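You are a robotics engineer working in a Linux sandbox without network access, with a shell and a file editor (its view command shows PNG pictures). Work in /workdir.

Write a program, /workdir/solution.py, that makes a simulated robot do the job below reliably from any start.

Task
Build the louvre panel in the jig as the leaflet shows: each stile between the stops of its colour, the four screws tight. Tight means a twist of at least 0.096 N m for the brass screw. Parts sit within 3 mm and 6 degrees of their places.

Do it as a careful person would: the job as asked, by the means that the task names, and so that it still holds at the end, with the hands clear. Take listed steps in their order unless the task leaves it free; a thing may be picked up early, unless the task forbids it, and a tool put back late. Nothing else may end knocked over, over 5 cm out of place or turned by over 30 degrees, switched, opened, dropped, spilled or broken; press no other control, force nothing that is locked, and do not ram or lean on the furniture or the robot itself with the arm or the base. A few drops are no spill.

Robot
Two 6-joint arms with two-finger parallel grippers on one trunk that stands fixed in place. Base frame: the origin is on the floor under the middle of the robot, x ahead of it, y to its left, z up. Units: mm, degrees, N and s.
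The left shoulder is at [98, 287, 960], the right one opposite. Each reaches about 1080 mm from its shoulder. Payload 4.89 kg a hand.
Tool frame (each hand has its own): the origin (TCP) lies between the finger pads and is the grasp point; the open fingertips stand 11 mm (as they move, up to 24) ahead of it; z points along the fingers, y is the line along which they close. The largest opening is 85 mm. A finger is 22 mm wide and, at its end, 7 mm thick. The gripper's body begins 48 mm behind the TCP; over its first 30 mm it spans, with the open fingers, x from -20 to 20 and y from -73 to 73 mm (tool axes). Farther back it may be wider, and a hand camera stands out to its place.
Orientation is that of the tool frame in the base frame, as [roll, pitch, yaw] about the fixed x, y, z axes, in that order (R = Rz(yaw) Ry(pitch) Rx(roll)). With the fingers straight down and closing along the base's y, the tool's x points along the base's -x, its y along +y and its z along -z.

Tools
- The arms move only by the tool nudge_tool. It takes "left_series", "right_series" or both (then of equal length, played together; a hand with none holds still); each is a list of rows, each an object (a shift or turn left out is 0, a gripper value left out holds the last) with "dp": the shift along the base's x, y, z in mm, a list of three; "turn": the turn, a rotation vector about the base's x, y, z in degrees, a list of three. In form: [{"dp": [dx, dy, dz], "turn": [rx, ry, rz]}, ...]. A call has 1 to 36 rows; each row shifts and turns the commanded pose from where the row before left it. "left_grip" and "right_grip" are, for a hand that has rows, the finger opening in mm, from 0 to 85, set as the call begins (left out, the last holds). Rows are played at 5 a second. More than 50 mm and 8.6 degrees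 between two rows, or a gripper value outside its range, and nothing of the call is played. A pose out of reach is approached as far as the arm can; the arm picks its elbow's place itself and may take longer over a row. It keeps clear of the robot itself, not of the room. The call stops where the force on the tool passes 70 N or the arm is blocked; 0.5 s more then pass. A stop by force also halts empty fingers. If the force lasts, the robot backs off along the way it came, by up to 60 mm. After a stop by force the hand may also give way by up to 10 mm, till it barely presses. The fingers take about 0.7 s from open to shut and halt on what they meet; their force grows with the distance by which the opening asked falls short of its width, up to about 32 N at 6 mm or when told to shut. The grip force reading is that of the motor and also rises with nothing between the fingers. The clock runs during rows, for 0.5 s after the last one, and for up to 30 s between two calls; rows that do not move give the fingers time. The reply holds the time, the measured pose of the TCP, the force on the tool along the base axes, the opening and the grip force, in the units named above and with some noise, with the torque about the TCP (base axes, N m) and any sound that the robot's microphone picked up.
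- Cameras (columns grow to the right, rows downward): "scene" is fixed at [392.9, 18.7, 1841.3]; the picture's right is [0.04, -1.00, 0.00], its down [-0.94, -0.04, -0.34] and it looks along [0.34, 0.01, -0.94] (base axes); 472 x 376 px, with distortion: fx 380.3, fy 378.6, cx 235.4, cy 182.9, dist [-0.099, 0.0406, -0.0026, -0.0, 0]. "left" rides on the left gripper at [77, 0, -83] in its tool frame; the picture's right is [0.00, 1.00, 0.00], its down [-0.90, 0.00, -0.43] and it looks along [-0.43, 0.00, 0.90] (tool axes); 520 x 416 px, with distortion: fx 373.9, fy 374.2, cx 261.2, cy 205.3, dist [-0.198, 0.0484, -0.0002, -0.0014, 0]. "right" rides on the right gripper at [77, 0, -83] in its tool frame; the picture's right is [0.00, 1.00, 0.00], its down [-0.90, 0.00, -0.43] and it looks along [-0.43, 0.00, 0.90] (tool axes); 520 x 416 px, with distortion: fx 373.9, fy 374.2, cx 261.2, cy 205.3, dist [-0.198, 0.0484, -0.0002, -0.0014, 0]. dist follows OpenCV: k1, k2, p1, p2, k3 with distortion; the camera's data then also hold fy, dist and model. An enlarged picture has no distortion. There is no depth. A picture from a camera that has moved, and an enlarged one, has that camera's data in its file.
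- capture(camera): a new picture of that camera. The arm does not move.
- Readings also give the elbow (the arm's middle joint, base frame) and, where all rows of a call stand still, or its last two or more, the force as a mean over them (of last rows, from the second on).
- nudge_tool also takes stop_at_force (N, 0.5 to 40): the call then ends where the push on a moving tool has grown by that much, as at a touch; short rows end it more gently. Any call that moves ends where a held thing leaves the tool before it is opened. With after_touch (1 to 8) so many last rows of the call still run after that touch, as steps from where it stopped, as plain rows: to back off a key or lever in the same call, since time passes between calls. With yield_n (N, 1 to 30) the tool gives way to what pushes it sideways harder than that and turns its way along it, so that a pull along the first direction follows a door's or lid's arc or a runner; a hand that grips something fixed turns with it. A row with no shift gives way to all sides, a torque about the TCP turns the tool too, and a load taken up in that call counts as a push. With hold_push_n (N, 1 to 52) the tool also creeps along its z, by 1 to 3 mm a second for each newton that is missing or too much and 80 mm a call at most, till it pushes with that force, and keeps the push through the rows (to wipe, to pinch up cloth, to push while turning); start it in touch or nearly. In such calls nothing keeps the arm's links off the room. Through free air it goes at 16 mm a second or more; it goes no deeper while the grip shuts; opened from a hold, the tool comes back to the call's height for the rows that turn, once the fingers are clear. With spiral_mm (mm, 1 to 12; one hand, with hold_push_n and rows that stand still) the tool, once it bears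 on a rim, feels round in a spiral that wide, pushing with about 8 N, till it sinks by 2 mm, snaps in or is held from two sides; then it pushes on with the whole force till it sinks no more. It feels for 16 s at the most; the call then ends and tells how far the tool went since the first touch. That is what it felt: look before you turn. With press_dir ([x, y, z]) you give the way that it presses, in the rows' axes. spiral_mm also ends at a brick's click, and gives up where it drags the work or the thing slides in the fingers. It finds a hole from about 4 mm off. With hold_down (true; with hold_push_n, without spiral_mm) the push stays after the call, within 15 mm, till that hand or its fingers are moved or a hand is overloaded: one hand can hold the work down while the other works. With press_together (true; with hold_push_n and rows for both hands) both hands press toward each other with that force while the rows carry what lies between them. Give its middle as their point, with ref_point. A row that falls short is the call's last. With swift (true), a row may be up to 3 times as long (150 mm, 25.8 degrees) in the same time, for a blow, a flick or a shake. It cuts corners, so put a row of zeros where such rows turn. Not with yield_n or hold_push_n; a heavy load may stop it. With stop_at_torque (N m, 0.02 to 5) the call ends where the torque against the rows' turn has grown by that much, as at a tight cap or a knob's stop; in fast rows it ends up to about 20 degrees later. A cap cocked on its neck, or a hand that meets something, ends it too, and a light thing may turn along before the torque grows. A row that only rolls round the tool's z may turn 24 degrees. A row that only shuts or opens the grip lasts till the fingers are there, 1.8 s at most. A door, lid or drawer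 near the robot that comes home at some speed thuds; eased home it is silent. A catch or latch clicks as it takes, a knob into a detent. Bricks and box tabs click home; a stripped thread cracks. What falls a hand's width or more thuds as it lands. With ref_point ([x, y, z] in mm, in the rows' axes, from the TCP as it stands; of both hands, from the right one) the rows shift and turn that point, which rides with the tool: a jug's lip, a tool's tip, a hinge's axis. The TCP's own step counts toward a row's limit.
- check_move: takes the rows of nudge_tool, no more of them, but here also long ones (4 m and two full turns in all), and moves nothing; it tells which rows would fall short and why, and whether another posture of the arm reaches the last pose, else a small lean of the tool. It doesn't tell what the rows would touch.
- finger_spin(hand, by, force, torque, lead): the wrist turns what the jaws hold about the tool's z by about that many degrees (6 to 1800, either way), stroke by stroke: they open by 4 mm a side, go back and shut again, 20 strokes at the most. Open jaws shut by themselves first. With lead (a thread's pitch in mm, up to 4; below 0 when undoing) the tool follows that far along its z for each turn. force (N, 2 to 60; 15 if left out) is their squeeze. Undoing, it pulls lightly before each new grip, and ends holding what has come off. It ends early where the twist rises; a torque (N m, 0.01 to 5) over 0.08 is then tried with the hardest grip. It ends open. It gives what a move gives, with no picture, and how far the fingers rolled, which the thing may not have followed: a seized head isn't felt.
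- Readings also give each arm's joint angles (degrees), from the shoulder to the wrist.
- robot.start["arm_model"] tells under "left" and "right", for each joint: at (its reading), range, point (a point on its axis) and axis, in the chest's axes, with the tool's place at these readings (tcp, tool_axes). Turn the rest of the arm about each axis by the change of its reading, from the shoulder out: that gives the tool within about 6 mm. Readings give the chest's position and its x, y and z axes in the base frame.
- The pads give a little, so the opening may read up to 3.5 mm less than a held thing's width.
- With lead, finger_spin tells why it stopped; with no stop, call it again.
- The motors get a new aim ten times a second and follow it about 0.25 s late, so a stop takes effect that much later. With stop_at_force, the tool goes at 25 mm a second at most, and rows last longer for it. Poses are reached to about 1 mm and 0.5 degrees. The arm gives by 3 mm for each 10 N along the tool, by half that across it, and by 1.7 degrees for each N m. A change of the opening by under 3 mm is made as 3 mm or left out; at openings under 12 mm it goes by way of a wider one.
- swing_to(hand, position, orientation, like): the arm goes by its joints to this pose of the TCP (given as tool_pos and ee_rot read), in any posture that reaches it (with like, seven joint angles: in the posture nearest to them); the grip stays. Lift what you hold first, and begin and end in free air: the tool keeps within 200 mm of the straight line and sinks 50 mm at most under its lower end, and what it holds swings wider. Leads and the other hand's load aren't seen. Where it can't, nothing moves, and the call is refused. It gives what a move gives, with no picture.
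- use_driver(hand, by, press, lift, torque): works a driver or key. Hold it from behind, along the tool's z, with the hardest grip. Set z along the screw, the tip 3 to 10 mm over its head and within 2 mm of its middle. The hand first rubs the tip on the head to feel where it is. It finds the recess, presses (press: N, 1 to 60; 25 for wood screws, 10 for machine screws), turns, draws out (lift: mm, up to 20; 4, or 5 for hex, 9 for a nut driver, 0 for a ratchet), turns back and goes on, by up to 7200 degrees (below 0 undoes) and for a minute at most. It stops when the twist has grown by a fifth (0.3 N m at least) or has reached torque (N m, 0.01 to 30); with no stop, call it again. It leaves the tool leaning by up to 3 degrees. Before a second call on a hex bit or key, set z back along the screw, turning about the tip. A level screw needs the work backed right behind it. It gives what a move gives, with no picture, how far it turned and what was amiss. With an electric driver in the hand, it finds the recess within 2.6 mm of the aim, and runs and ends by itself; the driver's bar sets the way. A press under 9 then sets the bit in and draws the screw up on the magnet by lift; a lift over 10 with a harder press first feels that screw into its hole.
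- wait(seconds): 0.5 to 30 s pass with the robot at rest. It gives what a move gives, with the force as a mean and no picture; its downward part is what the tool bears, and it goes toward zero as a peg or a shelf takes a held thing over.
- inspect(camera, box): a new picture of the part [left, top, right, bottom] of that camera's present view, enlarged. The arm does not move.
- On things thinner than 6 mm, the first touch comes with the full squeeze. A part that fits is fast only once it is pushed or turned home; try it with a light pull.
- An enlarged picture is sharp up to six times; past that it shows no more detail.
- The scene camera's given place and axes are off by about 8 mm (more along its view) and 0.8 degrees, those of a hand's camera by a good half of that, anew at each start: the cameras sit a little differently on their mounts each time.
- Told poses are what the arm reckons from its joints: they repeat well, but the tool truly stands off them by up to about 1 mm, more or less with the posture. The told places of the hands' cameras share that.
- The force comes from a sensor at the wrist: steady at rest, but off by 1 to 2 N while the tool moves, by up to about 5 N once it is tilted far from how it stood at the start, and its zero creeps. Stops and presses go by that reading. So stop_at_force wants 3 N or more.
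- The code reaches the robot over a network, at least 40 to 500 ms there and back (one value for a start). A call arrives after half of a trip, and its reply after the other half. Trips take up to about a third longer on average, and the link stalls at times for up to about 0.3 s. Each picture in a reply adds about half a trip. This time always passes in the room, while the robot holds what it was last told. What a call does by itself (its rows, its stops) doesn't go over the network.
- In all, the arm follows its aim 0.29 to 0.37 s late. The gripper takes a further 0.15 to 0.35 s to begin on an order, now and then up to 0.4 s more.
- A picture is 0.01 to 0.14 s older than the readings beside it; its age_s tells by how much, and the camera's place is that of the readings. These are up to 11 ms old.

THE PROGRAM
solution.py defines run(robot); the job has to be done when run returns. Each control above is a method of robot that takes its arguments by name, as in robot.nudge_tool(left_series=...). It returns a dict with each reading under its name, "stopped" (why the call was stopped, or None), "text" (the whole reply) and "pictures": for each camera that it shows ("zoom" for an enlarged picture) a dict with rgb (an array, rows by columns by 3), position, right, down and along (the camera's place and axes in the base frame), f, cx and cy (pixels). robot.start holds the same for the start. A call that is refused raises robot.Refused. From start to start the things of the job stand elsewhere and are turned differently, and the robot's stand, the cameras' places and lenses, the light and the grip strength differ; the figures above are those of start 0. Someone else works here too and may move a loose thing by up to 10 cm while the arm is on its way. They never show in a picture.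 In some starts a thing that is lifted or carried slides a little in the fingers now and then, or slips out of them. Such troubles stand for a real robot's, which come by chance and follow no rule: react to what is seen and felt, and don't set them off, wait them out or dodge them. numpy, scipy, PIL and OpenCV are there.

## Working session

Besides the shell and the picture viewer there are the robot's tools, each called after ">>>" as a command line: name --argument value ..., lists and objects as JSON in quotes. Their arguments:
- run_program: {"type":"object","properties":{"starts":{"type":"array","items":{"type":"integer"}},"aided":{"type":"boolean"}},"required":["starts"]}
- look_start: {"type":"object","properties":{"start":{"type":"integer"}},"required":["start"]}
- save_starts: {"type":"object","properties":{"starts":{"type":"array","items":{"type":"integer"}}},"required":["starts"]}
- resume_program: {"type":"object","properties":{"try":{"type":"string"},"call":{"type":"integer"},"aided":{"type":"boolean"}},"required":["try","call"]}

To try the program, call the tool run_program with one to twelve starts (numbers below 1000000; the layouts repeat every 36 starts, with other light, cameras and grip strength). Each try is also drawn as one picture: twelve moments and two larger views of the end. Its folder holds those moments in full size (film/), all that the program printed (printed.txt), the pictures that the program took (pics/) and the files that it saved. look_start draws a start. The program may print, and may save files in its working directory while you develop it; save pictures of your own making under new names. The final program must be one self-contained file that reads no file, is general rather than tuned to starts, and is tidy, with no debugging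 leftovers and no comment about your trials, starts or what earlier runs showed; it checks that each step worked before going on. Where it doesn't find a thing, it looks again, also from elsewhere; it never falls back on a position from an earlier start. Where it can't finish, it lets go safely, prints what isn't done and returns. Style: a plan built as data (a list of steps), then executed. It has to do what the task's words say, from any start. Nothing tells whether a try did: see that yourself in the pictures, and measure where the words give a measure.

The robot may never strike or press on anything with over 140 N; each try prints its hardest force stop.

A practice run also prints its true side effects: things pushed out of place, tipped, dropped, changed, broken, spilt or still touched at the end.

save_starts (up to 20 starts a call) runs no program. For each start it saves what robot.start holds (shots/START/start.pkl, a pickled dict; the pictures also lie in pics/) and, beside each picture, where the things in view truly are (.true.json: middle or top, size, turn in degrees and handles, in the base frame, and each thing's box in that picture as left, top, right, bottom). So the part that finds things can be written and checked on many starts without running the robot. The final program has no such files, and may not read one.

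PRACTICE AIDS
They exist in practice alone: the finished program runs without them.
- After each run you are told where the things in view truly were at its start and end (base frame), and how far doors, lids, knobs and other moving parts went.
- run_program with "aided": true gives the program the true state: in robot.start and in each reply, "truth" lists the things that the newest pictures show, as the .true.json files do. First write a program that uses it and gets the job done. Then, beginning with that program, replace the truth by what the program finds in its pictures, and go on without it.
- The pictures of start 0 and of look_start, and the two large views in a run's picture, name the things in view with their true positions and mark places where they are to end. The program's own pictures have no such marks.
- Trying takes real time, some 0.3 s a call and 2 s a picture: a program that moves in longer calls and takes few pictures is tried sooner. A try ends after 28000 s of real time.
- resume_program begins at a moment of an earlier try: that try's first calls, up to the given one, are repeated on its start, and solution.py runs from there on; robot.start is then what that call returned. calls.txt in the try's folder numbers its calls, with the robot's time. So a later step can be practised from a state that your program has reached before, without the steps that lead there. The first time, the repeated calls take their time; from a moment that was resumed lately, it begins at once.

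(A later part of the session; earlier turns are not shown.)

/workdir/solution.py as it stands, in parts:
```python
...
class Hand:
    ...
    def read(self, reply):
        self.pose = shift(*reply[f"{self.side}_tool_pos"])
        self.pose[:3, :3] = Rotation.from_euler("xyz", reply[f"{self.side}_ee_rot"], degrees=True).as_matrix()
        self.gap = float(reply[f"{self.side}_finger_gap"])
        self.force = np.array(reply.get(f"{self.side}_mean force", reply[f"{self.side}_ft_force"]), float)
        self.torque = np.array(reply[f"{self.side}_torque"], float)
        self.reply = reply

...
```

```bash
cd /workdir && sed -n 560,1130p solution.py
```

```text
    T = nudged(jig, x[6:])
    quality = np.mean((np.abs(found - J @ d) < 1) & (strength > 0))
    return nudged(np.eye(4), x[:6]), flat(*T[:2, 3], PLATE, yaw_of(T)), quality


# ---------------------------------------------------------------- finding things by colour

def ramp(value, low, high):
    return np.clip((value - low) / (high - low), 0, 1)


def tint_from(view, jig):
    """The gains that give the bench in front of the jig its usual colour. The view has none applied."""
    spots = apply(jig, list(itertools.product(range(-152, -134, 3), range(-170, 171, 5), (BENCH - PLATE,))))
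    colours = view.sample(view.project(spots[view.sees(spots)])[None])[0]
    r, g, b = np.median(colours[colours.max(1) <= np.percentile(colours.max(1), 30)], 0)
    gains = np.array([0.82 * g / r, 1.0, 0.81 * g / b])
    return gains / gains.min()


def hues(rgb):
    """How much each pixel looks like each of the colours that matter here, from 0 to 1."""
    r, g, b = (rgb[..., k] + 8.0 for k in range(3))
    warm, cool = np.log(r / g), np.log(b / g)
    lit = ramp(np.maximum(np.maximum(r, g), b), 45, 75)
    speck = cv2.morphologyEx(cool + 0.3 * warm, cv2.MORPH_BLACKHAT, np.ones((13, 13), np.uint8))
    red = ramp(warm + cool, 0.15, 0.4) * ramp(warm, 0.2, 0.35) * lit
    return {"red": red,
            "blue": ramp(cool, 0.15, 0.35) * ramp(warm, 0.1, 0.0) * lit,
            "brown": ramp(warm, 0.25, 0.32) * (1 - red),
            "yellow": ramp(cool, -0.9, -1.2) * ramp(warm, 0.55, 0.4) * lit,
            "green": ramp(warm, -0.03, -0.12) * ramp(cool, 0.12, 0.05),
            "wood": np.maximum(ramp(warm, 0.03, 0.1) * ramp(cool, -0.17, -0.27), ramp(r, 240, 255)),
            "brass": ramp(speck, 0.04, 0.22) * ramp(cool, -0.3, -0.5) * ramp(warm, 0.62, 0.5),
            "white": ramp(np.abs(warm - 0.03), 0.13, 0.07) * ramp(cool, -0.24, -0.17) * ramp(cool, 0.15, 0.08) * lit}


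class Relief:
    """The height of the known things' tops, or of the bench, over an area."""

    def __init__(self, things, centre, reach, swell=0.0):
        self.corner, steps = np.array(centre[:2]) - reach, np.arange(0, 2 * reach + 2, 2.0)
        floor = np.stack(np.broadcast_arrays(self.corner[0] + steps[:, None], self.corner[1] + steps, BENCH), -1)
        eye, shares = np.array([*centre[:2], 1e6]), np.ones(len(steps) ** 2)
        for shape, T in things:
            back = inverse(T)
            shares = np.minimum(shares, shape.meets(apply(back, eye), apply(back, floor.reshape(-1, 3))))
        self.heights = np.float32(eye[2] + shares * (BENCH - eye[2])).reshape(len(steps), -1)
        self.heights = cv2.dilate(self.heights, cv2.getStructuringElement(cv2.MORPH_ELLIPSE, (int(swell) | 1,) * 2))

    def __call__(self, points):
        cells = np.clip(np.round((points[..., :2] - self.corner) / 2), 0, len(self.heights) - 1).astype(int)
        return self.heights[cells[..., 0], cells[..., 1]]


def level_bench(points):
    return np.full(points.shape[:-1], BENCH)


class Plan:
    """Views redrawn from straight above, true to scale for whatever lies so high over the ground."""

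    def __init__(self, views, height, centre, half, cell=2.0, others=(), ground=level_bench):
        self.ground, self.cell, self.centre = ground, cell, np.array(centre[:2], float)
        xs, ys = (c + np.arange(-(h // cell), h // cell + 1) * cell for c, h in zip(centre, half))
        spots = np.stack(np.meshgrid(xs, ys), -1)
        self.points = np.dstack([spots, ground(spots) + height])
        layers = []
        for view in views:
            pixels = view.project(self.points)
            seen = view.inside(pixels) & (view.sample(pixels, view.free(others)) > 0.9)
            layers.append((hues(view.sample(pixels)), seen))
        self.seen = sum(seen.astype(np.float32) for _, seen in layers)
        self.hue = {name: np.float32(sum(maps[name] * seen for maps, seen in layers) / np.maximum(self.seen, 1)) ** 2
                    for name in layers[0][0]}

    def at(self, hue, points):
        cells = np.round((points[..., :2] - self.points[0, 0, :2]) / self.cell).astype(int)
        return self.hue[hue][tuple(np.clip(cells[..., 1 - k], 0, self.seen.shape[k] - 1) for k in (0, 1))]

    def scan(self, pattern, yaws, count, apart=20.0):
        """The best poses on the ground for a pattern of (hue, weight, [(xs, ys), ...]) patches, as (score, pose) pairs."""
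        rows, cols = self.seen.shape
        size = int(np.hypot(rows, cols)) | 1
        pad = int(max(np.abs(patches).max() for _, _, patches in pattern) / self.cell) + 2
        size += 2 * pad
        total = sum(max(weight, 0) for _, weight, _ in pattern)
        peaks = []
        for yaw in yaws:
            R = turn(z=yaw)[:2, :2]
            warp = np.c_[R, (np.array([cols, rows]) - 1) / 2 - R @ np.full(2, (size - 1) / 2)]
            sums = {name: cv2.integral(cv2.warpAffine(self.hue[name], warp, (size, size), flags=cv2.WARP_INVERSE_MAP + 1),
                                       sdepth=cv2.CV_32F) for name in {name for name, _, _ in pattern}}
            score = np.zeros((size - 2 * pad,) * 2, np.float32)
            for name, weight, patches in pattern:
                bounds = np.floor(np.sort(patches) / self.cell + 0.999).astype(int) + pad
                area = np.prod(bounds[..., 1] - bounds[..., 0], 1).sum()
                for xs, ys in bounds:
                    for (x, y), sign in zip(itertools.product(xs, ys), (1, -1, -1, 1)):
                        score += sums[name][y:y + len(score), x:x + len(score)] * (sign * weight / area / total)
            for _ in range(count):
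                _, best, _, spot = cv2.minMaxLoc(score)
                xy = self.centre + R @ (np.array(spot) + pad - (size - 1) / 2) * self.cell
                peaks.append((best, xy, yaw))
                cv2.circle(score, spot, int(apart / self.cell), -1.0, -1)
        found = []
        for best, xy, yaw in sorted(peaks, key=lambda peak: -peak[0]):
            if len(found) < count and all(np.linalg.norm(xy - T[:2, 3]) > apart for _, T in found):
                found.append((best, flat(*xy, self.ground(xy), yaw)))
        return found


def both_ends(xs, ys):
    return [(xs, ys), ((-xs[0], -xs[1]), ys)]


def both_sides(xs, ys):
    return [(xs, ys), (xs, (-ys[0], -ys[1]))]


JIG_PATTERN = [("red", 1, both_sides((-119, -79), (137, 153))), ("blue", 1, both_sides((79, 119), (137, 153))),
               ("red", -0.4, both_sides((-75, -60), (137, 153))), ("blue", -0.4, both_sides((123, 138), (137, 153)))]
LEAFLET_FOOT = [("white", 1, [((3, 14), (-210, 210))]), ("white", -1, [((-14, -3), (-190, 190))]),
                ("white", -0.2, both_sides((3, 14), (212, 240)))]


def fit_jig(view, guess):
    """For a camera that is not calibrated: the share of edges found, the jig's pose, and the camera's offset along its view."""
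    fits = []
    for along in range(-24, 25, 6):
        view.pose = view.told @ shift(z=along)
        fit = Fit(JIG, guess, [view], (12, 12, 3, 0.6, 0.6, 3))
        fits.append((fit.share, flat(*fit.pose[:2, 3], PLATE, yaw_of(fit.pose)), along + fit.pose[2, 3] - PLATE))
    return max(fits, key=lambda fit: fit[0])


def find_jig(view, centre):
    peaks = Plan([view], PLATE + 42 - BENCH, centre, (330, 400)).scan(JIG_PATTERN, range(0, 360, 4), 3)
    return max((fit_jig(view, above(T, PLATE - BENCH)) for _, T in peaks), key=lambda fit: fit[0])


def outline(hue, length, width, rim=8):
    """The pattern of a bar in one colour, with a rim in others."""
    x, y = length / 2, width / 2
    return [(hue, 1, [((-x, x), (-y, y))]), (hue, -0.3, both_ends((x + 3, x + 3 + rim), (-y, y))),
            (hue, -0.5, both_sides((-x, x), (y + 3, y + 3 + rim)))]


def stile_pattern(colour):
    return [(colour, 1, both_ends((105, 133), (-14, 3))), ("brown", 0.3, [((-100, 100), (-14, 14))]),
            ("brown", 0.2, both_ends((105, 135), (6, 14)))]


def lies_clear(shape, T, things):
    """Whether the middle line of a shape at this pose stays outside these things."""
    spine = (shape.low[0] + shape.high[0]) / 2 + np.outer(np.linspace(-0.4, 0.4, 9), [shape.size[0], 0, 0])
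    return gaps_to(apply(T, spine)[None], np.zeros(9), things)[0] > 1.0


class Kind:
    """A sort of thing: its shape, how it rests on the bench, and its pattern from above at height top."""

    def __init__(self, shape, rest, pattern, top, slack, period=180, flips=(0,), cell=2.0):
        self.shape, self.rest, self.pattern, self.top = shape, rest, pattern, top
        self.slack, self.period, self.flips, self.cell = slack, period, flips, cell

    def fit(self, guess, views, others):
        """The best fit near a guess, of those for each way round."""
        fits = [Fit(self.shape, moved(guess, dr=(0, 0, flip)), views, self.slack, others) for flip in self.flips]
        return max(fits, key=lambda fit: fit.share)

    def guesses(self, views, centre, half, count, others=(), ground=level_bench):
        plan = Plan(views, self.top, centre, half, self.cell, others, ground)
        peaks = plan.scan(self.pattern, range(0, self.period, 3 if self.cell > 1 else 15), count, 16.0)
        return [(score, T @ self.rest) for score, T in peaks]

    def search(self, views, centre, half, others, count, hints):
        """Up to so many things of this sort in an area or at the hinted poses, clear of the other things."""
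        guesses = self.guesses(views, centre, half, 2 * count + 12)
        guesses = [T for score, T in guesses if score > 0.25 and lies_clear(self.shape, T, others)]
        fits = [self.fit(T, views, others) for T in [*hints, *guesses[:2 * count + 3]]]
        found = []
        for fit in sorted(fits, key=lambda fit: -fit.share - fit.support):
            clear = lies_clear(self.shape, fit.pose, [*others, *((self.shape, T) for T in found)])
            if clear and fit.share > 0.6 and fit.support > 0.45 and len(found) < count:
                found.append(fit.pose)
        return found


FALLEN_SLACK = np.array([10, 8, 8, 12, 4, 4])
CROSS = [("yellow", 1, [((-17, 17), (-17, 17))]), ("yellow", -0.6, [((-5, 5), (-1, 1)), ((-1, 1), (-5, 5))])]
KINDS = {
    "red stile": Kind(STILE["red"], shift(z=18), stile_pattern("red"), 36, (6, 6, 2, 0.3, 0.3, 3), 360),
    "blue stile": Kind(STILE["blue"], shift(z=18), stile_pattern("blue"), 36, (6, 6, 2, 0.3, 0.3, 3), 360),
    "rail": Kind(RAIL, shift(z=18), outline("brown", 165, 30), 36, (10, 12, 2, 0.3, 0.3, 5)),
    "bead": Kind(BEAD, shift(z=14), outline("brown", 270, 30), 18, (10, 6, 5, 0.5, 2, 3)),
    "slat": Kind(SLAT, shift(z=27), outline("white", 169, 7), 46, (8, 6, 2, 4, 0.5, 3)),
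    "comb": Kind(COMB, shift(), outline("wood", 196, 126), 22, (10, 8, 0, 0, 0, 4)),
    "screw block": Kind(SCREW_BLOCK, shift(), outline("wood", 190, 32), 15, (8, 8, 0, 0, 0, 4)),
    "driver": Kind(DRIVER, shift(z=226.5), CROSS, 226.5, (4, 4, 1, 0.5, 0.5, 10), 90, range(0, 180, 18), 1.0),
    "screw": Kind(SCREW, shift(z=3.4) @ turn(y=83), outline("brass", 22, 5, 3), 3, (0, 3, 4, 14, 0, 0), 180, (0, 180), 1.0),
}


def kind_of(name):
    return KINDS[name.rstrip(" 0123456789")]


def resting_poses(size, things, centre, reach=126):
    """Poses all round a point in which a bar of this size would rest on the things, and points along its middle line."""
    length, width, height = size
    steps, marks = np.arange(-reach, reach + 1, 7.0), np.linspace(-0.47, 0.47, 16) * length
    x, y, yaw = (a.ravel() for a in np.meshgrid(centre[0] + steps, centre[1] + steps, np.radians(np.arange(0, 180, 5))))
    poses = np.tile(np.eye(4), (len(x), 1, 1))
    poses[:, :2, 3], poses[:, :2, 0] = np.c_[x, y], np.c_[np.cos(yaw), np.sin(yaw)]
    ground = Relief(things, centre, reach + length / 2, max(width / 2 - 6, 0))(spread_out(poses, np.outer(marks, (1, 0, 0))))
    grades = (ground[:, None, 8:] - ground[:, :8, None]) / (marks[8:] - marks[:8, None])
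    middles = (ground[:, :8, None] - grades * marks[:8, None]).reshape(len(x), -1)
    best = np.arange(len(x)), middles.argmax(1)
    poses[:, :3, :3] = Rotation.from_euler("yz", np.c_[-np.arctan(grades.reshape(len(x), -1)[best]), yaw]).as_matrix()
    poses[:, 2, 3] = middles[best] + height / 2
    return poses, spread_out(poses, np.outer(marks, (1, 0, 0)))


def find_fallen(shape, hue, views, guess, front, things, alike):
    """The pose of a bar of this hue that lies as guessed or anyhow near there, behind the bench's front edge; else None.

    Things that are alike in hue are known already."""
    fits = [Fit(shape, guess, views, FALLEN_SLACK / 2, things)]
    for R in (np.eye(4), turn(x=90)):
        size = np.abs(shape.size @ R[:3, :3])
        poses, lines = resting_poses(size, things, guess[:3, 3])
        scores = np.where(poses[:, 0, 3] > front, 0, -np.inf)
        for view in views:
            signs = view.free() * (hues(view.rgb)[hue] * (1.1 + 0.9 * view.free(alike)) - 1)
            pixels = view.project(lines).reshape(-1, 37 * 16, 2)
            signs = view.sample(pixels, cv2.GaussianBlur(signs, (0, 0), 1 + size[1] / 5)) * view.inside(pixels)
            scores += signs.reshape(len(poses), -1).sum(1)
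        for _ in range(5):
            k = scores.argmax()
            first = max((Fit(shape, poses[k] @ R @ turn(x=roll), views, FALLEN_SLACK, things) for roll in (0, -22, 22)),
                        key=lambda fit: fit.score)
            fits += [Fit(shape, first.pose @ half, views, FALLEN_SLACK / 2, things) for half in HALF_TURNS]
            scores[np.linalg.norm(lines - lines[k], axis=2).max(1) < 22] = -np.inf
    fits = [fit for fit in fits if fit.share > 0.55 and lies_clear(shape, fit.pose, things)]
    return max(fits, key=lambda fit: fit.score).pose if fits else None


def bead_way_round(T, view):
    """A bead's pose, turned end for end if its holes show on the other side."""
    def brightness(y):
        points = apply(T, [(-HOLE_X, y, 4), (HOLE_X, y, 4)])
        return view.sample(view.project(points)[None])[0].sum(1)[view.sees(points)].sum()
    return T if brightness(HOLE_Y) <= brightness(-HOLE_Y) else T @ turn(z=180)


# ---------------------------------------------------------------- reach and clearance

SIDE = {"left": 1, "right": -1}
UPPER_ARM, FOREARM, SIDESTEP, WRIST, HAND = 425.0, 392.0, 134.1, 100.0, 242.1
JOINT_LOW = np.array([-160, -85, 9, -60, 25, -171])  # the joints' ranges, less a margin


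def joint_high(gap):
    """The ranges' other ends. The wider the fingers are open, the sooner they meet the forearm."""
    return np.array([160, 105, 150, 200, 157 - gap / 7, 171])


def shoulder(side):
    return np.array([60.0, 420.0 * SIDE[side], 960.0])


def heading(side, point):
    """The direction in which an arm reaches out to a point."""
    return np.degrees(np.arctan2(*(point[:2] - shoulder(side)[:2])[::-1]))


def joints_for(side, poses):
    """The six joint angles for each tool pose, with the elbow up. Out of reach, the elbow is at zero."""
    m, poses = SIDE[side], np.reshape(poses, (-1, 4, 4))
    z = poses[:, :3, 2]
    wrist = poses[:, :3, 3] - HAND * z - shoulder(side)
< truncated lines 283-288 >
...IST * axis) * out, 1), (wrist - WRIST * axis)[:, 2]
    elbow = np.arccos(np.clip((ahead ** 2 + up ** 2 - UPPER_ARM ** 2 - FOREARM ** 2) / (2 * UPPER_ARM * FOREARM), -1, 1))
    lift = np.arctan2(ahead, up) - np.arctan2(FOREARM * np.sin(elbow), UPPER_ARM + FOREARM * np.cos(elbow))
    dip = np.arctan2(-axis[:, 2], np.sum(axis * out, 1))
    swing = np.pi / 2 + m * np.arcsin(np.clip(np.sum(z * across, 1), -1, 1))
    roll = -m * np.arctan2(np.sum(poses[:, :3, 1] * axis, 1), -np.sum(poses[:, :3, 0] * axis, 1))
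    return np.degrees(np.stack([-m * bearing, lift, elbow, lift + elbow - dip, swing, roll], 1))


def sweep_of(change):
    """A measure of how far these changes of the joint angles move the hand."""
    return np.abs(change * [1, 1, 1, 0.5, 0.5, 0.3]).max(-1)


def arm_plane(bearing):
    c, s = np.cos(bearing), np.sin(bearing)
    return np.stack([c, s, 0 * c], 1), np.stack([-s, c, 0 * c], 1)


def arm_at(side, joints):
    """For each set of joint angles, the tool's pose and the middles of balls that cover the arm."""
    m, up = SIDE[side], np.array([0.0, 0.0, 1.0])
    q = np.radians(np.reshape(joints, (-1, 6))).T[:, :, None]
    out, across = arm_plane(-m * q[0, :, 0])
    bend, dip = q[1] + q[2], q[1] + q[2] - q[3]
    elbow = shoulder(side) + UPPER_ARM * (np.sin(q[1]) * out + np.cos(q[1]) * up) - m * 7 * across
    knuckle = elbow + FOREARM * (np.sin(bend) * out + np.cos(bend) * up)
    axis = np.cos(dip) * out - np.sin(dip) * up
    corner = knuckle - m * (SIDESTEP - 7) * across
    wrist = corner + WRIST * axis
    z = np.sin(q[4]) * np.cross(across, axis) - m * np.cos(q[4]) * across
    x = -np.cos(q[5]) * axis - m * np.sin(q[5]) * np.cross(axis, z)
    poses = np.tile(np.eye(4), (len(z), 1, 1))
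    poses[:, :3] = np.stack([x, np.cross(z, x), z, wrist + HAND * z], 2)
    links = [(elbow, knuckle, 17), (knuckle - m * 60 * across, corner, 4), (corner - 20 * axis, wrist, 6)]
    drum = [knuckle + 20 * k * across + (49 if abs(k) == 2 else 46) * (np.cos(a) * out + np.sin(a) * up)
            for k in range(-2, 3) for a in (np.arange(16) + k / 2) * np.pi / 8]
    return poses, np.stack([a + (b - a) * k for a, b, n in links for k in np.linspace(0, 1, n)] + drum, 1)


ARM_RADII = np.r_[62, 60, 58, 56, 56, 50, np.full(6, 42.0), 60, 62, 62, 62, 55, np.full(10, 43.0), np.full(80, 20.0)]


def hand_balls(gap):
    """Balls (x, y, z, radius) that cover the hand at this opening, in the tool frame."""
    tip, half = fingertip(gap), gap / 2
    balls = [(0, 0, z, 44) for z in range(-135, -271, -27)]
    balls += [(28 * np.cos(a), 28 * np.sin(a), -108, 15) for a in np.arange(8) * np.pi / 4]
    balls += [(-45, 0, -95, 19), (-45, 0, -114, 19), (83, 0, -101, 27), (55, 0, -120, 14)]
    for s in (-1, 1):
        balls += [(x, s * (half + 3.75), tip - 3.75 - 7 * k, 3.75) for x in (-7.25, 0, 7.25) for k in range(5)]
        balls += [(x, s * (half + y), tip - back, 4) for x in (-3, 3) for y, back in ((6, 14), (9, 22), (10, 30))]
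        balls += [(x, s * (half + y), tip - 1.5, 1.5) for x in (-9.7, 9.7) for y in (1.3, 5.7)]
        balls += [(0, s * (half + 9), tip - 45, 9)]
        balls += [(x, s * y, z, 8) for x in (-13, 13) for y, z in np.linspace((half + 8, tip - 44.5), (13 + gap / 12, -68), 5)]
        knee, hip = np.array([half + 27, tip - 50]), np.array([53 + 0.14 * gap, -62 - 0.3 * gap])
        balls += [(x, s * y, z, 11) for x in (-5, 5) for y, z in np.linspace(knee, hip, 4)]
        balls += [(0, s * 14, -68, 21), (0, s * 30, -80, 21)]
    return np.array(balls, float)


def gaps_to(points, radii, things, floor=0.0):
    """For each row of balls, the least gap to those boxes of these (shape, pose) pairs that rise above a floor."""
    least = np.full(len(points), 99.0)
    low, high = points.min(1) - radii.max(), points.max(1) + radii.max()
    for shape, T in things:
        corners = apply(T, list(itertools.product(*zip(shape.low.min(0), shape.high.max(0)))))
        rows = np.all((low < corners.max(0) + 40) & (high > corners.min(0) - 40), 1)
        if rows.any():
            local = apply(inverse(T), points[rows]).astype(np.float32)
            for middle, half in zip(np.float32(shape.high + shape.low) / 2, np.float32(shape.high - shape.low) / 2):
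                if T[2] @ (*middle, 1) + np.abs(T[2, :3]) @ half > floor:
                    beyond = np.abs(local - middle) - half
                    gap = np.linalg.norm(np.maximum(beyond, 0), axis=2) + np.minimum(beyond.max(2), 0) - radii
                    least[rows] = np.minimum(least[rows], gap.min(1))
    return least


# ---------------------------------------------------------------- a hand and its camera

NO_WAY = 100.0  # the price of a pose that the hand cannot take


class Trouble(Exception):
    """Something did not go as planned; the step looks again and tries anew."""


class NoWay(Trouble):
    """A hand finds no free way to a pose, and so has not moved."""


class Hand:
    def __init__(self, robot, side, world):
        self.robot, self.side, self.world = robot, side, world
        self.other = None
        self.mount = np.eye(4)  # how far the camera is off its told place
        self.tint = np.ones(3)  # the gains that take out its colour cast
        self.jig = None  # the jig's pose as this hand sees it
        self.held = None  # the name of what the hand holds
        self.load = None  # its shape, and its pose in the tool frame
        self.random = np.random.default_rng(0)
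        self.read(robot.start)
        self.aim = self.pose  # the commanded pose

    def read(self, reply):
        self.pose = shift(*reply[f"{self.side}_tool_pos"])
        self.pose[:3, :3] = Rotation.from_euler("xyz", reply[f"{self.side}_ee_rot"], degrees=True).as_matrix()
        self.gap = float(reply[f"{self.side}_finger_gap"])
        self.force = np.array(reply.get(f"{self.side}_mean force", reply[f"{self.side}_ft_force"]), float)
        self.torque = np.array(reply[f"{self.side}_torque"], float)
        self.reply = reply

    # ---- moving

    def play(self, poses, grip=None, **options):
        """Runs through these poses, one a row. Tells whether a force stopped it."""
        for first in range(0, len(poses), 36):
            rows = []
            for T in poses[first:first + 36]:
                dp, dr = difference(self.aim, T)
                rows.append({"dp": dp.tolist(), "turn": dr.tolist()})
                self.aim = T
            if grip is not None:
                options[f"{self.side}_grip"] = float(grip)
            self.read(self.robot.nudge_tool(**{f"{self.side}_series": rows}, **options))
            stopped = self.reply["stopped"]
            if stopped or "hold_push_n" in options or distance(self.aim, self.pose)[0] > 12:
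                self.aim = self.pose
            if "left the tool" in str(stopped):
                self.rest(1.0)
            self.mind_load()
            if stopped:
                return True
        return False

    def line(self, goal, step=30.0, **options):
        return self.play(between(self.aim, goal, step, 6.0), **options)

    def feel(self, goal, force, step=4.0, **options):
        """Goes slowly toward the goal. Tells whether it met something."""
        return self.line(goal, step, stop_at_force=force, **options)

    def rest(self, seconds=0.5):
        self.read(self.robot.wait(seconds=seconds))
        self.mind_load()

    def mind_load(self):
        """Raises Trouble if the fingers have shut on nothing where they held something."""
        if self.held and self.gap < 2.5:
            name, self.world.lost[self.held] = self.held, self.pose @ self.load[1]
            self.held = self.load = None
            raise Trouble(f"the {name} has slipped out of the {self.side} hand")

    def grip(self, opening):
        self.play([self.aim] * 3, opening)

    def release(self, opening):
        self.grip(opening)
        self.held = self.load = None

    def settle(self, goal):
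        """The arm takes aims in steps of 1 mm and 0.5 degrees. Goes to the step nearest to the goal."""
        for _ in range(3):
            dp, dr = difference(self.pose, goal)
            dp, dr = np.round(dp) * (np.abs(dp) > 0.62), np.round(2 * dr) / 2 * (np.abs(dr) > 0.32)
            if not dp.any() and not dr.any():
                break
            if self.line(moved(self.aim, dp, dr), 5):
                raise Trouble(f"the {self.side} hand met something")

    def slide(self, dp, force, step=4.0):
        """Goes slowly by whole millimetres. Tells whether it met something."""
        return self.feel(moved(self.aim, np.round(dp)), force, step)

    # ---- planning

    def balls(self, joints, gap, load):
        poses, arm = arm_at(self.side, joints)
        hand = hand_balls(gap)
        if load is not None:
            hand = np.vstack([hand, np.c_[apply(load[1], load[0].skin), np.zeros(len(load[0].skin))]])
        return (spread_out(poses, hand[:, :3]), hand[:, 3]), (arm, ARM_RADII)

    def room_at(self, joints, gap=None, load=None, skip=(), floor=0.0):
        """The least gap to anything at each set of joint angles; far below zero if out of reach."""
        room, gap = np.full(len(joints), -99.0), self.gap if gap is None else gap
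        rows = np.all((joints > JOINT_LOW) & (joints < joint_high(gap)), 1)
        if not rows.any():
            return room
        things = self.world.things(skip)
        if self.other.load and not {"other hand", "other load"} & set(skip):
            things.append((self.other.load[0], self.other.pose @ self.other.load[1]))
        groups = self.balls(joints[rows], gap, load)
        room[rows] = np.min([gaps_to(points, radii, things, floor) for points, radii in groups], 0)
        if "other hand" not in skip:
            theirs = self.other.balls(joints_for(self.other.side, self.other.pose), self.other.gap, None)
            for (points, radii), (spots, sizes) in itertools.product(groups, theirs):
                big, large = radii > 10, sizes > 10
                apart = np.linalg.norm(points[:, big, None] - spots[:, None, large], axis=3)
                room[rows] = np.minimum(room[rows], (apart - radii[big, None] - sizes[large]).min((1, 2)) - 5)
        return room

    def room(self, poses, gap=None, load=None, skip=(), floor=0.0):
        return self.room_at(joints_for(self.side, poses), gap, load, skip, floor)

    def price(self, poses, gap, skip=(), rise=60.0, floor=0.0):
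        """What speaks against each pose: little room at it or above it, or an arm at full stretch."""
        skip = (*skip, "other hand")
        room = np.minimum(*(self.room(shift(z=z) @ poses, gap, None, skip, floor) for z in (0, rise)))
        stretch = np.maximum(25 - joints_for(self.side, poses)[:, 2], 0) / 4
        return stretch + 4 * np.clip(2 - room, 0, 3) + 0.3 * np.clip(8 - room, 0, 6) + NO_WAY * (room < -0.5)

    def route(self, goal, gap):
        """Joint angles along a free way to the goal. If need be, trees of waypoints grow from both ends until they meet."""
        start, end = joints_for(self.side, [self.aim, goal])
        start = np.clip(start, JOINT_LOW + 0.1, joint_high(gap) - 0.1)
        ends, margin = self.room_at(np.array([start, end]), gap, self.load), 14.0

        def straight(a, b):
            return np.linspace(a, b, int(sweep_of(b - a)) + 2)

        def advance(a, b):
            """The last spot that keeps the margin on the straight way from a to b; b itself if all of them do."""
            way = straight(a, b)
            need = np.min([room - 1 + 1.5 * sweep_of(way - spot) for spot, room in zip((start, end), ends)], 0)
            blocked = self.room_at(way, gap, self.load) < np.minimum(need, margin)
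            return way[max(blocked.argmax() - 2, 0)] if blocked.any() else b

        def shortened(stops):
            skip = next((k for k in range(len(stops) - 1, 1, -1) if advance(stops[0], stops[k]) is stops[k]), 1)
            way = straight(stops[0], stops[skip])
            return way if skip == len(stops) - 1 else np.vstack([way, shortened(stops[skip:])])

        if advance(start, end) is end:
            return straight(start, end)
        trees = [[start]], [[end]]
        for attempt in range(300 if ends[1] > -3 else 0):
            wild, margin = min(1.0, attempt / 60), 14.0 if attempt < 120 else 8.0
            share = self.random.choice([0.0, 0.5, 1.0, self.random.random()])
            base = arm_at(self.side, start + share * (end - start))[0][0]
            lift = [-self.random.uniform(0, 30 + 220 * wild), self.random.normal(0, 90 * wild),
                    self.random.uniform(20, 70 + 130 * wild)]
            via = joints_for(self.side, moved(base, lift, self.random.normal(0, 12 * wild, 3)))[0]
            for tree in trees:
                branch = min(tree, key=lambda stops: sweep_of(via - stops[-1]) + 4 * len(stops))
                tree.append([*branch, advance(branch[-1], via)])
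            ahead, behind = trees[0][-1], trees[1][-1][::-1]
            if advance(ahead[-1], behind[0]) is behind[0]:
                return shortened(ahead + behind)
        raise NoWay(f"no free way for the {self.side} hand")

    def travel(self, goal, grip=None):
        """Goes to the goal by a free way, easing in and out."""
        if distance(self.aim, self.pose)[0] > 2.5:
            self.aim = self.pose
        if grip is not None and grip < self.gap - 3:
            self.grip(grip)
        gap = self.gap if grip is None else grip
        if max(distance(self.aim, goal)) < 0.1 and abs(gap - self.gap) < 3:
            return
        start, joints = self.aim, self.route(goal, gap)
        poses = arm_at(self.side, joints)[0]
        step, angle = (32.0, 6.0) if self.load else (42.0, 7.5)
        moves = np.array([distance(a, b) for a, b in zip(poses, poses[1:])]) / [step, angle]
        narrow = self.room_at(joints[1:], gap, self.load) < 13
        run = np.r_[0, np.cumsum(moves.max(1) * (1 + narrow) + 1e-6)]
        speeds = np.r_[0.35, 0.7, np.ones(max(0, int(np.ceil(run[-1] - 2.1)))), 0.7, 0.35]
        marks = np.cumsum(speeds) * run[-1] / speeds.sum()
        rows = arm_at(self.side, np.stack([np.interp(marks, run, q) for q in joints.T], 1))[0]
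        rows = between(self.aim, rows[0], 45, 8) + list(rows[1:-1]) + [goal]
        if self.play(rows, grip) or distance(self.pose, goal)[0] > 5:
            reached = np.argmin([sum(distance(self.pose, T)) for T in rows])
            self.aim, back = self.pose, [start, *rows][reached::-1][:4]
            self.play(between(self.aim, back[0], 30, 6) + back[1:])
            raise Trouble(f"the {self.side} hand was held up on its way")

    def travel_to_any(self, goals, grip=None):
        """Goes to the first of these poses that a free way leads to."""
        for goal in goals:
            with contextlib.suppress(NoWay):
                return self.travel(goal, grip)
        raise NoWay(f"the {self.side} hand finds no place to go to")

    # ---- looking
```

```bash
cd /workdir && (python3 -m pyflakes solution.py || true) 2>&1 | head; awk 'length>130{print FILENAME": "FNR": "length}' src/*.py; grep -n -i -E 'note\(|dev\b|pickle|open\(|truth|start [0-9]|trial|debug' solution.py; grep -n 'print(' solution.py; python3 - <<E
import re
t=open('/workdir/solution.py').read()
for m in re.finditer(r'\n\n\n\n',t): print('4nl',t[:m.start()].count('\n'))
for m in re.finditer(r'\n\n\n    ',t): print('3nl in',t[:m.start()].count('\n'))
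E
sed -n '/^# -* the plan/,$p' solution.py; tail -75 solution.py
```

```text
python3.13: No module named pyflakes
src/45_hand.py: 256: 132
src/50_shop.py: 113: 132
src/50_shop.py: 169: 137
src/55_woodwork.py: 35: 137
src/60_slats.py: 54: 133
src/60_slats.py: 141: 131
src/70_screws.py: 97: 134
src/70_screws.py: 99: 132
src/70_screws.py: 125: 133
src/70_screws.py: 160: 131
src/70_screws.py: 180: 138
src/70_screws.py: 205: 137
src/70_screws.py: 268: 131
src/70_screws.py: 322: 132
src/80_driver.py: 62: 135
src/80_driver.py: 82: 136
src/80_driver.py: 98: 131
src/90_plan.py: 21: 132
2520:            print(f"{title}: {trouble}")
2540:            print("Not done: " + "; ".join(title for title, *_ in PLAN[number:]))
2542:    print("The panel is built.")
# ---------------------------------------------------------------- the plan

def park_hands(shop):
    shop.park(shop.left)
    shop.park(shop.right)


PLAN = [
    ("find the jig", Shop.set_up),
    ("find the slats, screws and tools", Shop.survey_supplies),
    ("clear the jig", clear_jig),
    ("lay the red stile", fit_woodwork, "red stile", stile_seats, -1),
    ("lay the blue stile", fit_woodwork, "blue stile", stile_seats, 1),
    ("fit the left rail", fit_woodwork, "rail 1", rail_seats, 1),
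    ("fit the right rail", fit_woodwork, "rail 2", rail_seats, -1),
    *((f"slide in {name}", fit_slat, name, y, 15 if y > -80 else 9) for name, y in zip(SLATS, range(80, -81, -32))),
    ("lay the far bead", fit_woodwork, "bead 1", bead_seats, 1),
    ("lay the near bead", fit_woodwork, "bead 2", bead_seats, -1),
    *((f"stand {name} in its hole", fit_screw, name, *corner) for name, corner in zip(SCREWS, itertools.product((1, -1), (-1, 1)))),
    *((f"tighten {name}", tighten, name) for name in SCREWS),
    ("put the driver back", put_driver_back),
    ("clear the hands", park_hands),
]
TRIES = 8


def back_off(shop):
    """After a trouble: checks what the hands hold, and raises those that are close to something."""
    for hand in (shop.left, shop.right):
        hand.rest()
        hand.aim = hand.pose
        if not hand.held and hand.room([hand.pose], 85.0)[0] < 10:
            hand.line(moved(hand.aim, 45 * way_out(hand.aim)), 15, stop_at_force=15)


def attempt(shop, title, action, *details):
    """Does a step, trying again after a trouble. Tells whether it is done."""
    shop.world.snags.clear()
    for shop.tries in range(TRIES):
        try:
            if shop.tries:
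                back_off(shop)
            action(shop, *details)
            return True
        except (Trouble, shop.robot.Refused) as trouble:
            print(f"{title}: {trouble}")
    return False


def let_go(shop):
    """Lowers what the hands still hold until it rests on something, and releases it."""
    for hand in (shop.left, shop.right):
        if hand.held == "driver":
            put_driver_back(shop)
        elif hand.held:
            hand.slide((0, 0, BENCH - hand.pose[2, 3]), 4.0)
            leave(hand)
    park_hands(shop)


def run(robot):
    shop = Shop(robot)
    for number, step in enumerate(PLAN):
        if not attempt(shop, *step):
            attempt(shop, "let go", let_go)
            print("Not done: " + "; ".join(title for title, *_ in PLAN[number:]))
            return
    print("The panel is built.")
        short = hand.pose[2, 3] - goal[2, 3]
        if short < 6:
            return leave(hand, 70.0)
        hand.line(above(hand.aim, 72 - short), 10)
    raise Trouble("the driver does not go into its place")


# ---------------------------------------------------------------- the plan

def park_hands(shop):
    shop.park(shop.left)
    shop.park(shop.right)


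PLAN = [
    ("find the jig", Shop.set_up),
    ("find the slats, screws and tools", Shop.survey_supplies),
    ("clear the jig", clear_jig),
    ("lay the red stile", fit_woodwork, "red stile", stile_seats, -1),
    ("lay the blue stile", fit_woodwork, "blue stile", stile_seats, 1),
    ("fit the left rail", fit_woodwork, "rail 1", rail_seats, 1),
    ("fit the right rail", fit_woodwork, "rail 2", rail_seats, -1),
    *((f"slide in {name}", fit_slat, name, y, 15 if y > -80 else 9) for name, y in zip(SLATS, range(80, -81, -32))),
    ("lay the far bead", fit_woodwork, "bead 1", bead_seats, 1),
    ("lay the near bead", fit_woodwork, "bead 2", bead_seats, -1),
    *((f"stand {name} in its hole", fit_screw, name, *corner) for name, corner in zip(SCREWS, itertools.product((1, -1), (-1, 1)))),
    *((f"tighten {name}", tighten, name) for name in SCREWS),
    ("put the driver back", put_driver_back),
    ("clear the hands", park_hands),
]
TRIES = 8


def back_off(shop):
    """After a trouble: checks what the hands hold, and raises those that are close to something."""
    for hand in (shop.left, shop.right):
        hand.rest()
        hand.aim = hand.pose
        if not hand.held and hand.room([hand.pose], 85.0)[0] < 10:
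            hand.line(moved(hand.aim, 45 * way_out(hand.aim)), 15, stop_at_force=15)


def attempt(shop, title, action, *details):
    """Does a step, trying again after a trouble. Tells whether it is done."""
    shop.world.snags.clear()
    for shop.tries in range(TRIES):
        try:
            if shop.tries:
                back_off(shop)
            action(shop, *details)
            return True
        except (Trouble, shop.robot.Refused) as trouble:
            print(f"{title}: {trouble}")
    return False


def let_go(shop):
    """Lowers what the hands still hold until it rests on something, and releases it."""
    for hand in (shop.left, shop.right):
        if hand.held == "driver":
            put_driver_back(shop)
        elif hand.held:
            hand.slide((0, 0, BENCH - hand.pose[2, 3]), 4.0)
            leave(hand)
    park_hands(shop)


def run(robot):
    shop = Shop(robot)
    for number, step in enumerate(PLAN):
        if not attempt(shop, *step):
            attempt(shop, "let go", let_go)
            print("Not done: " + "; ".join(title for title, *_ in PLAN[number:]))
            return
    print("The panel is built.")
```

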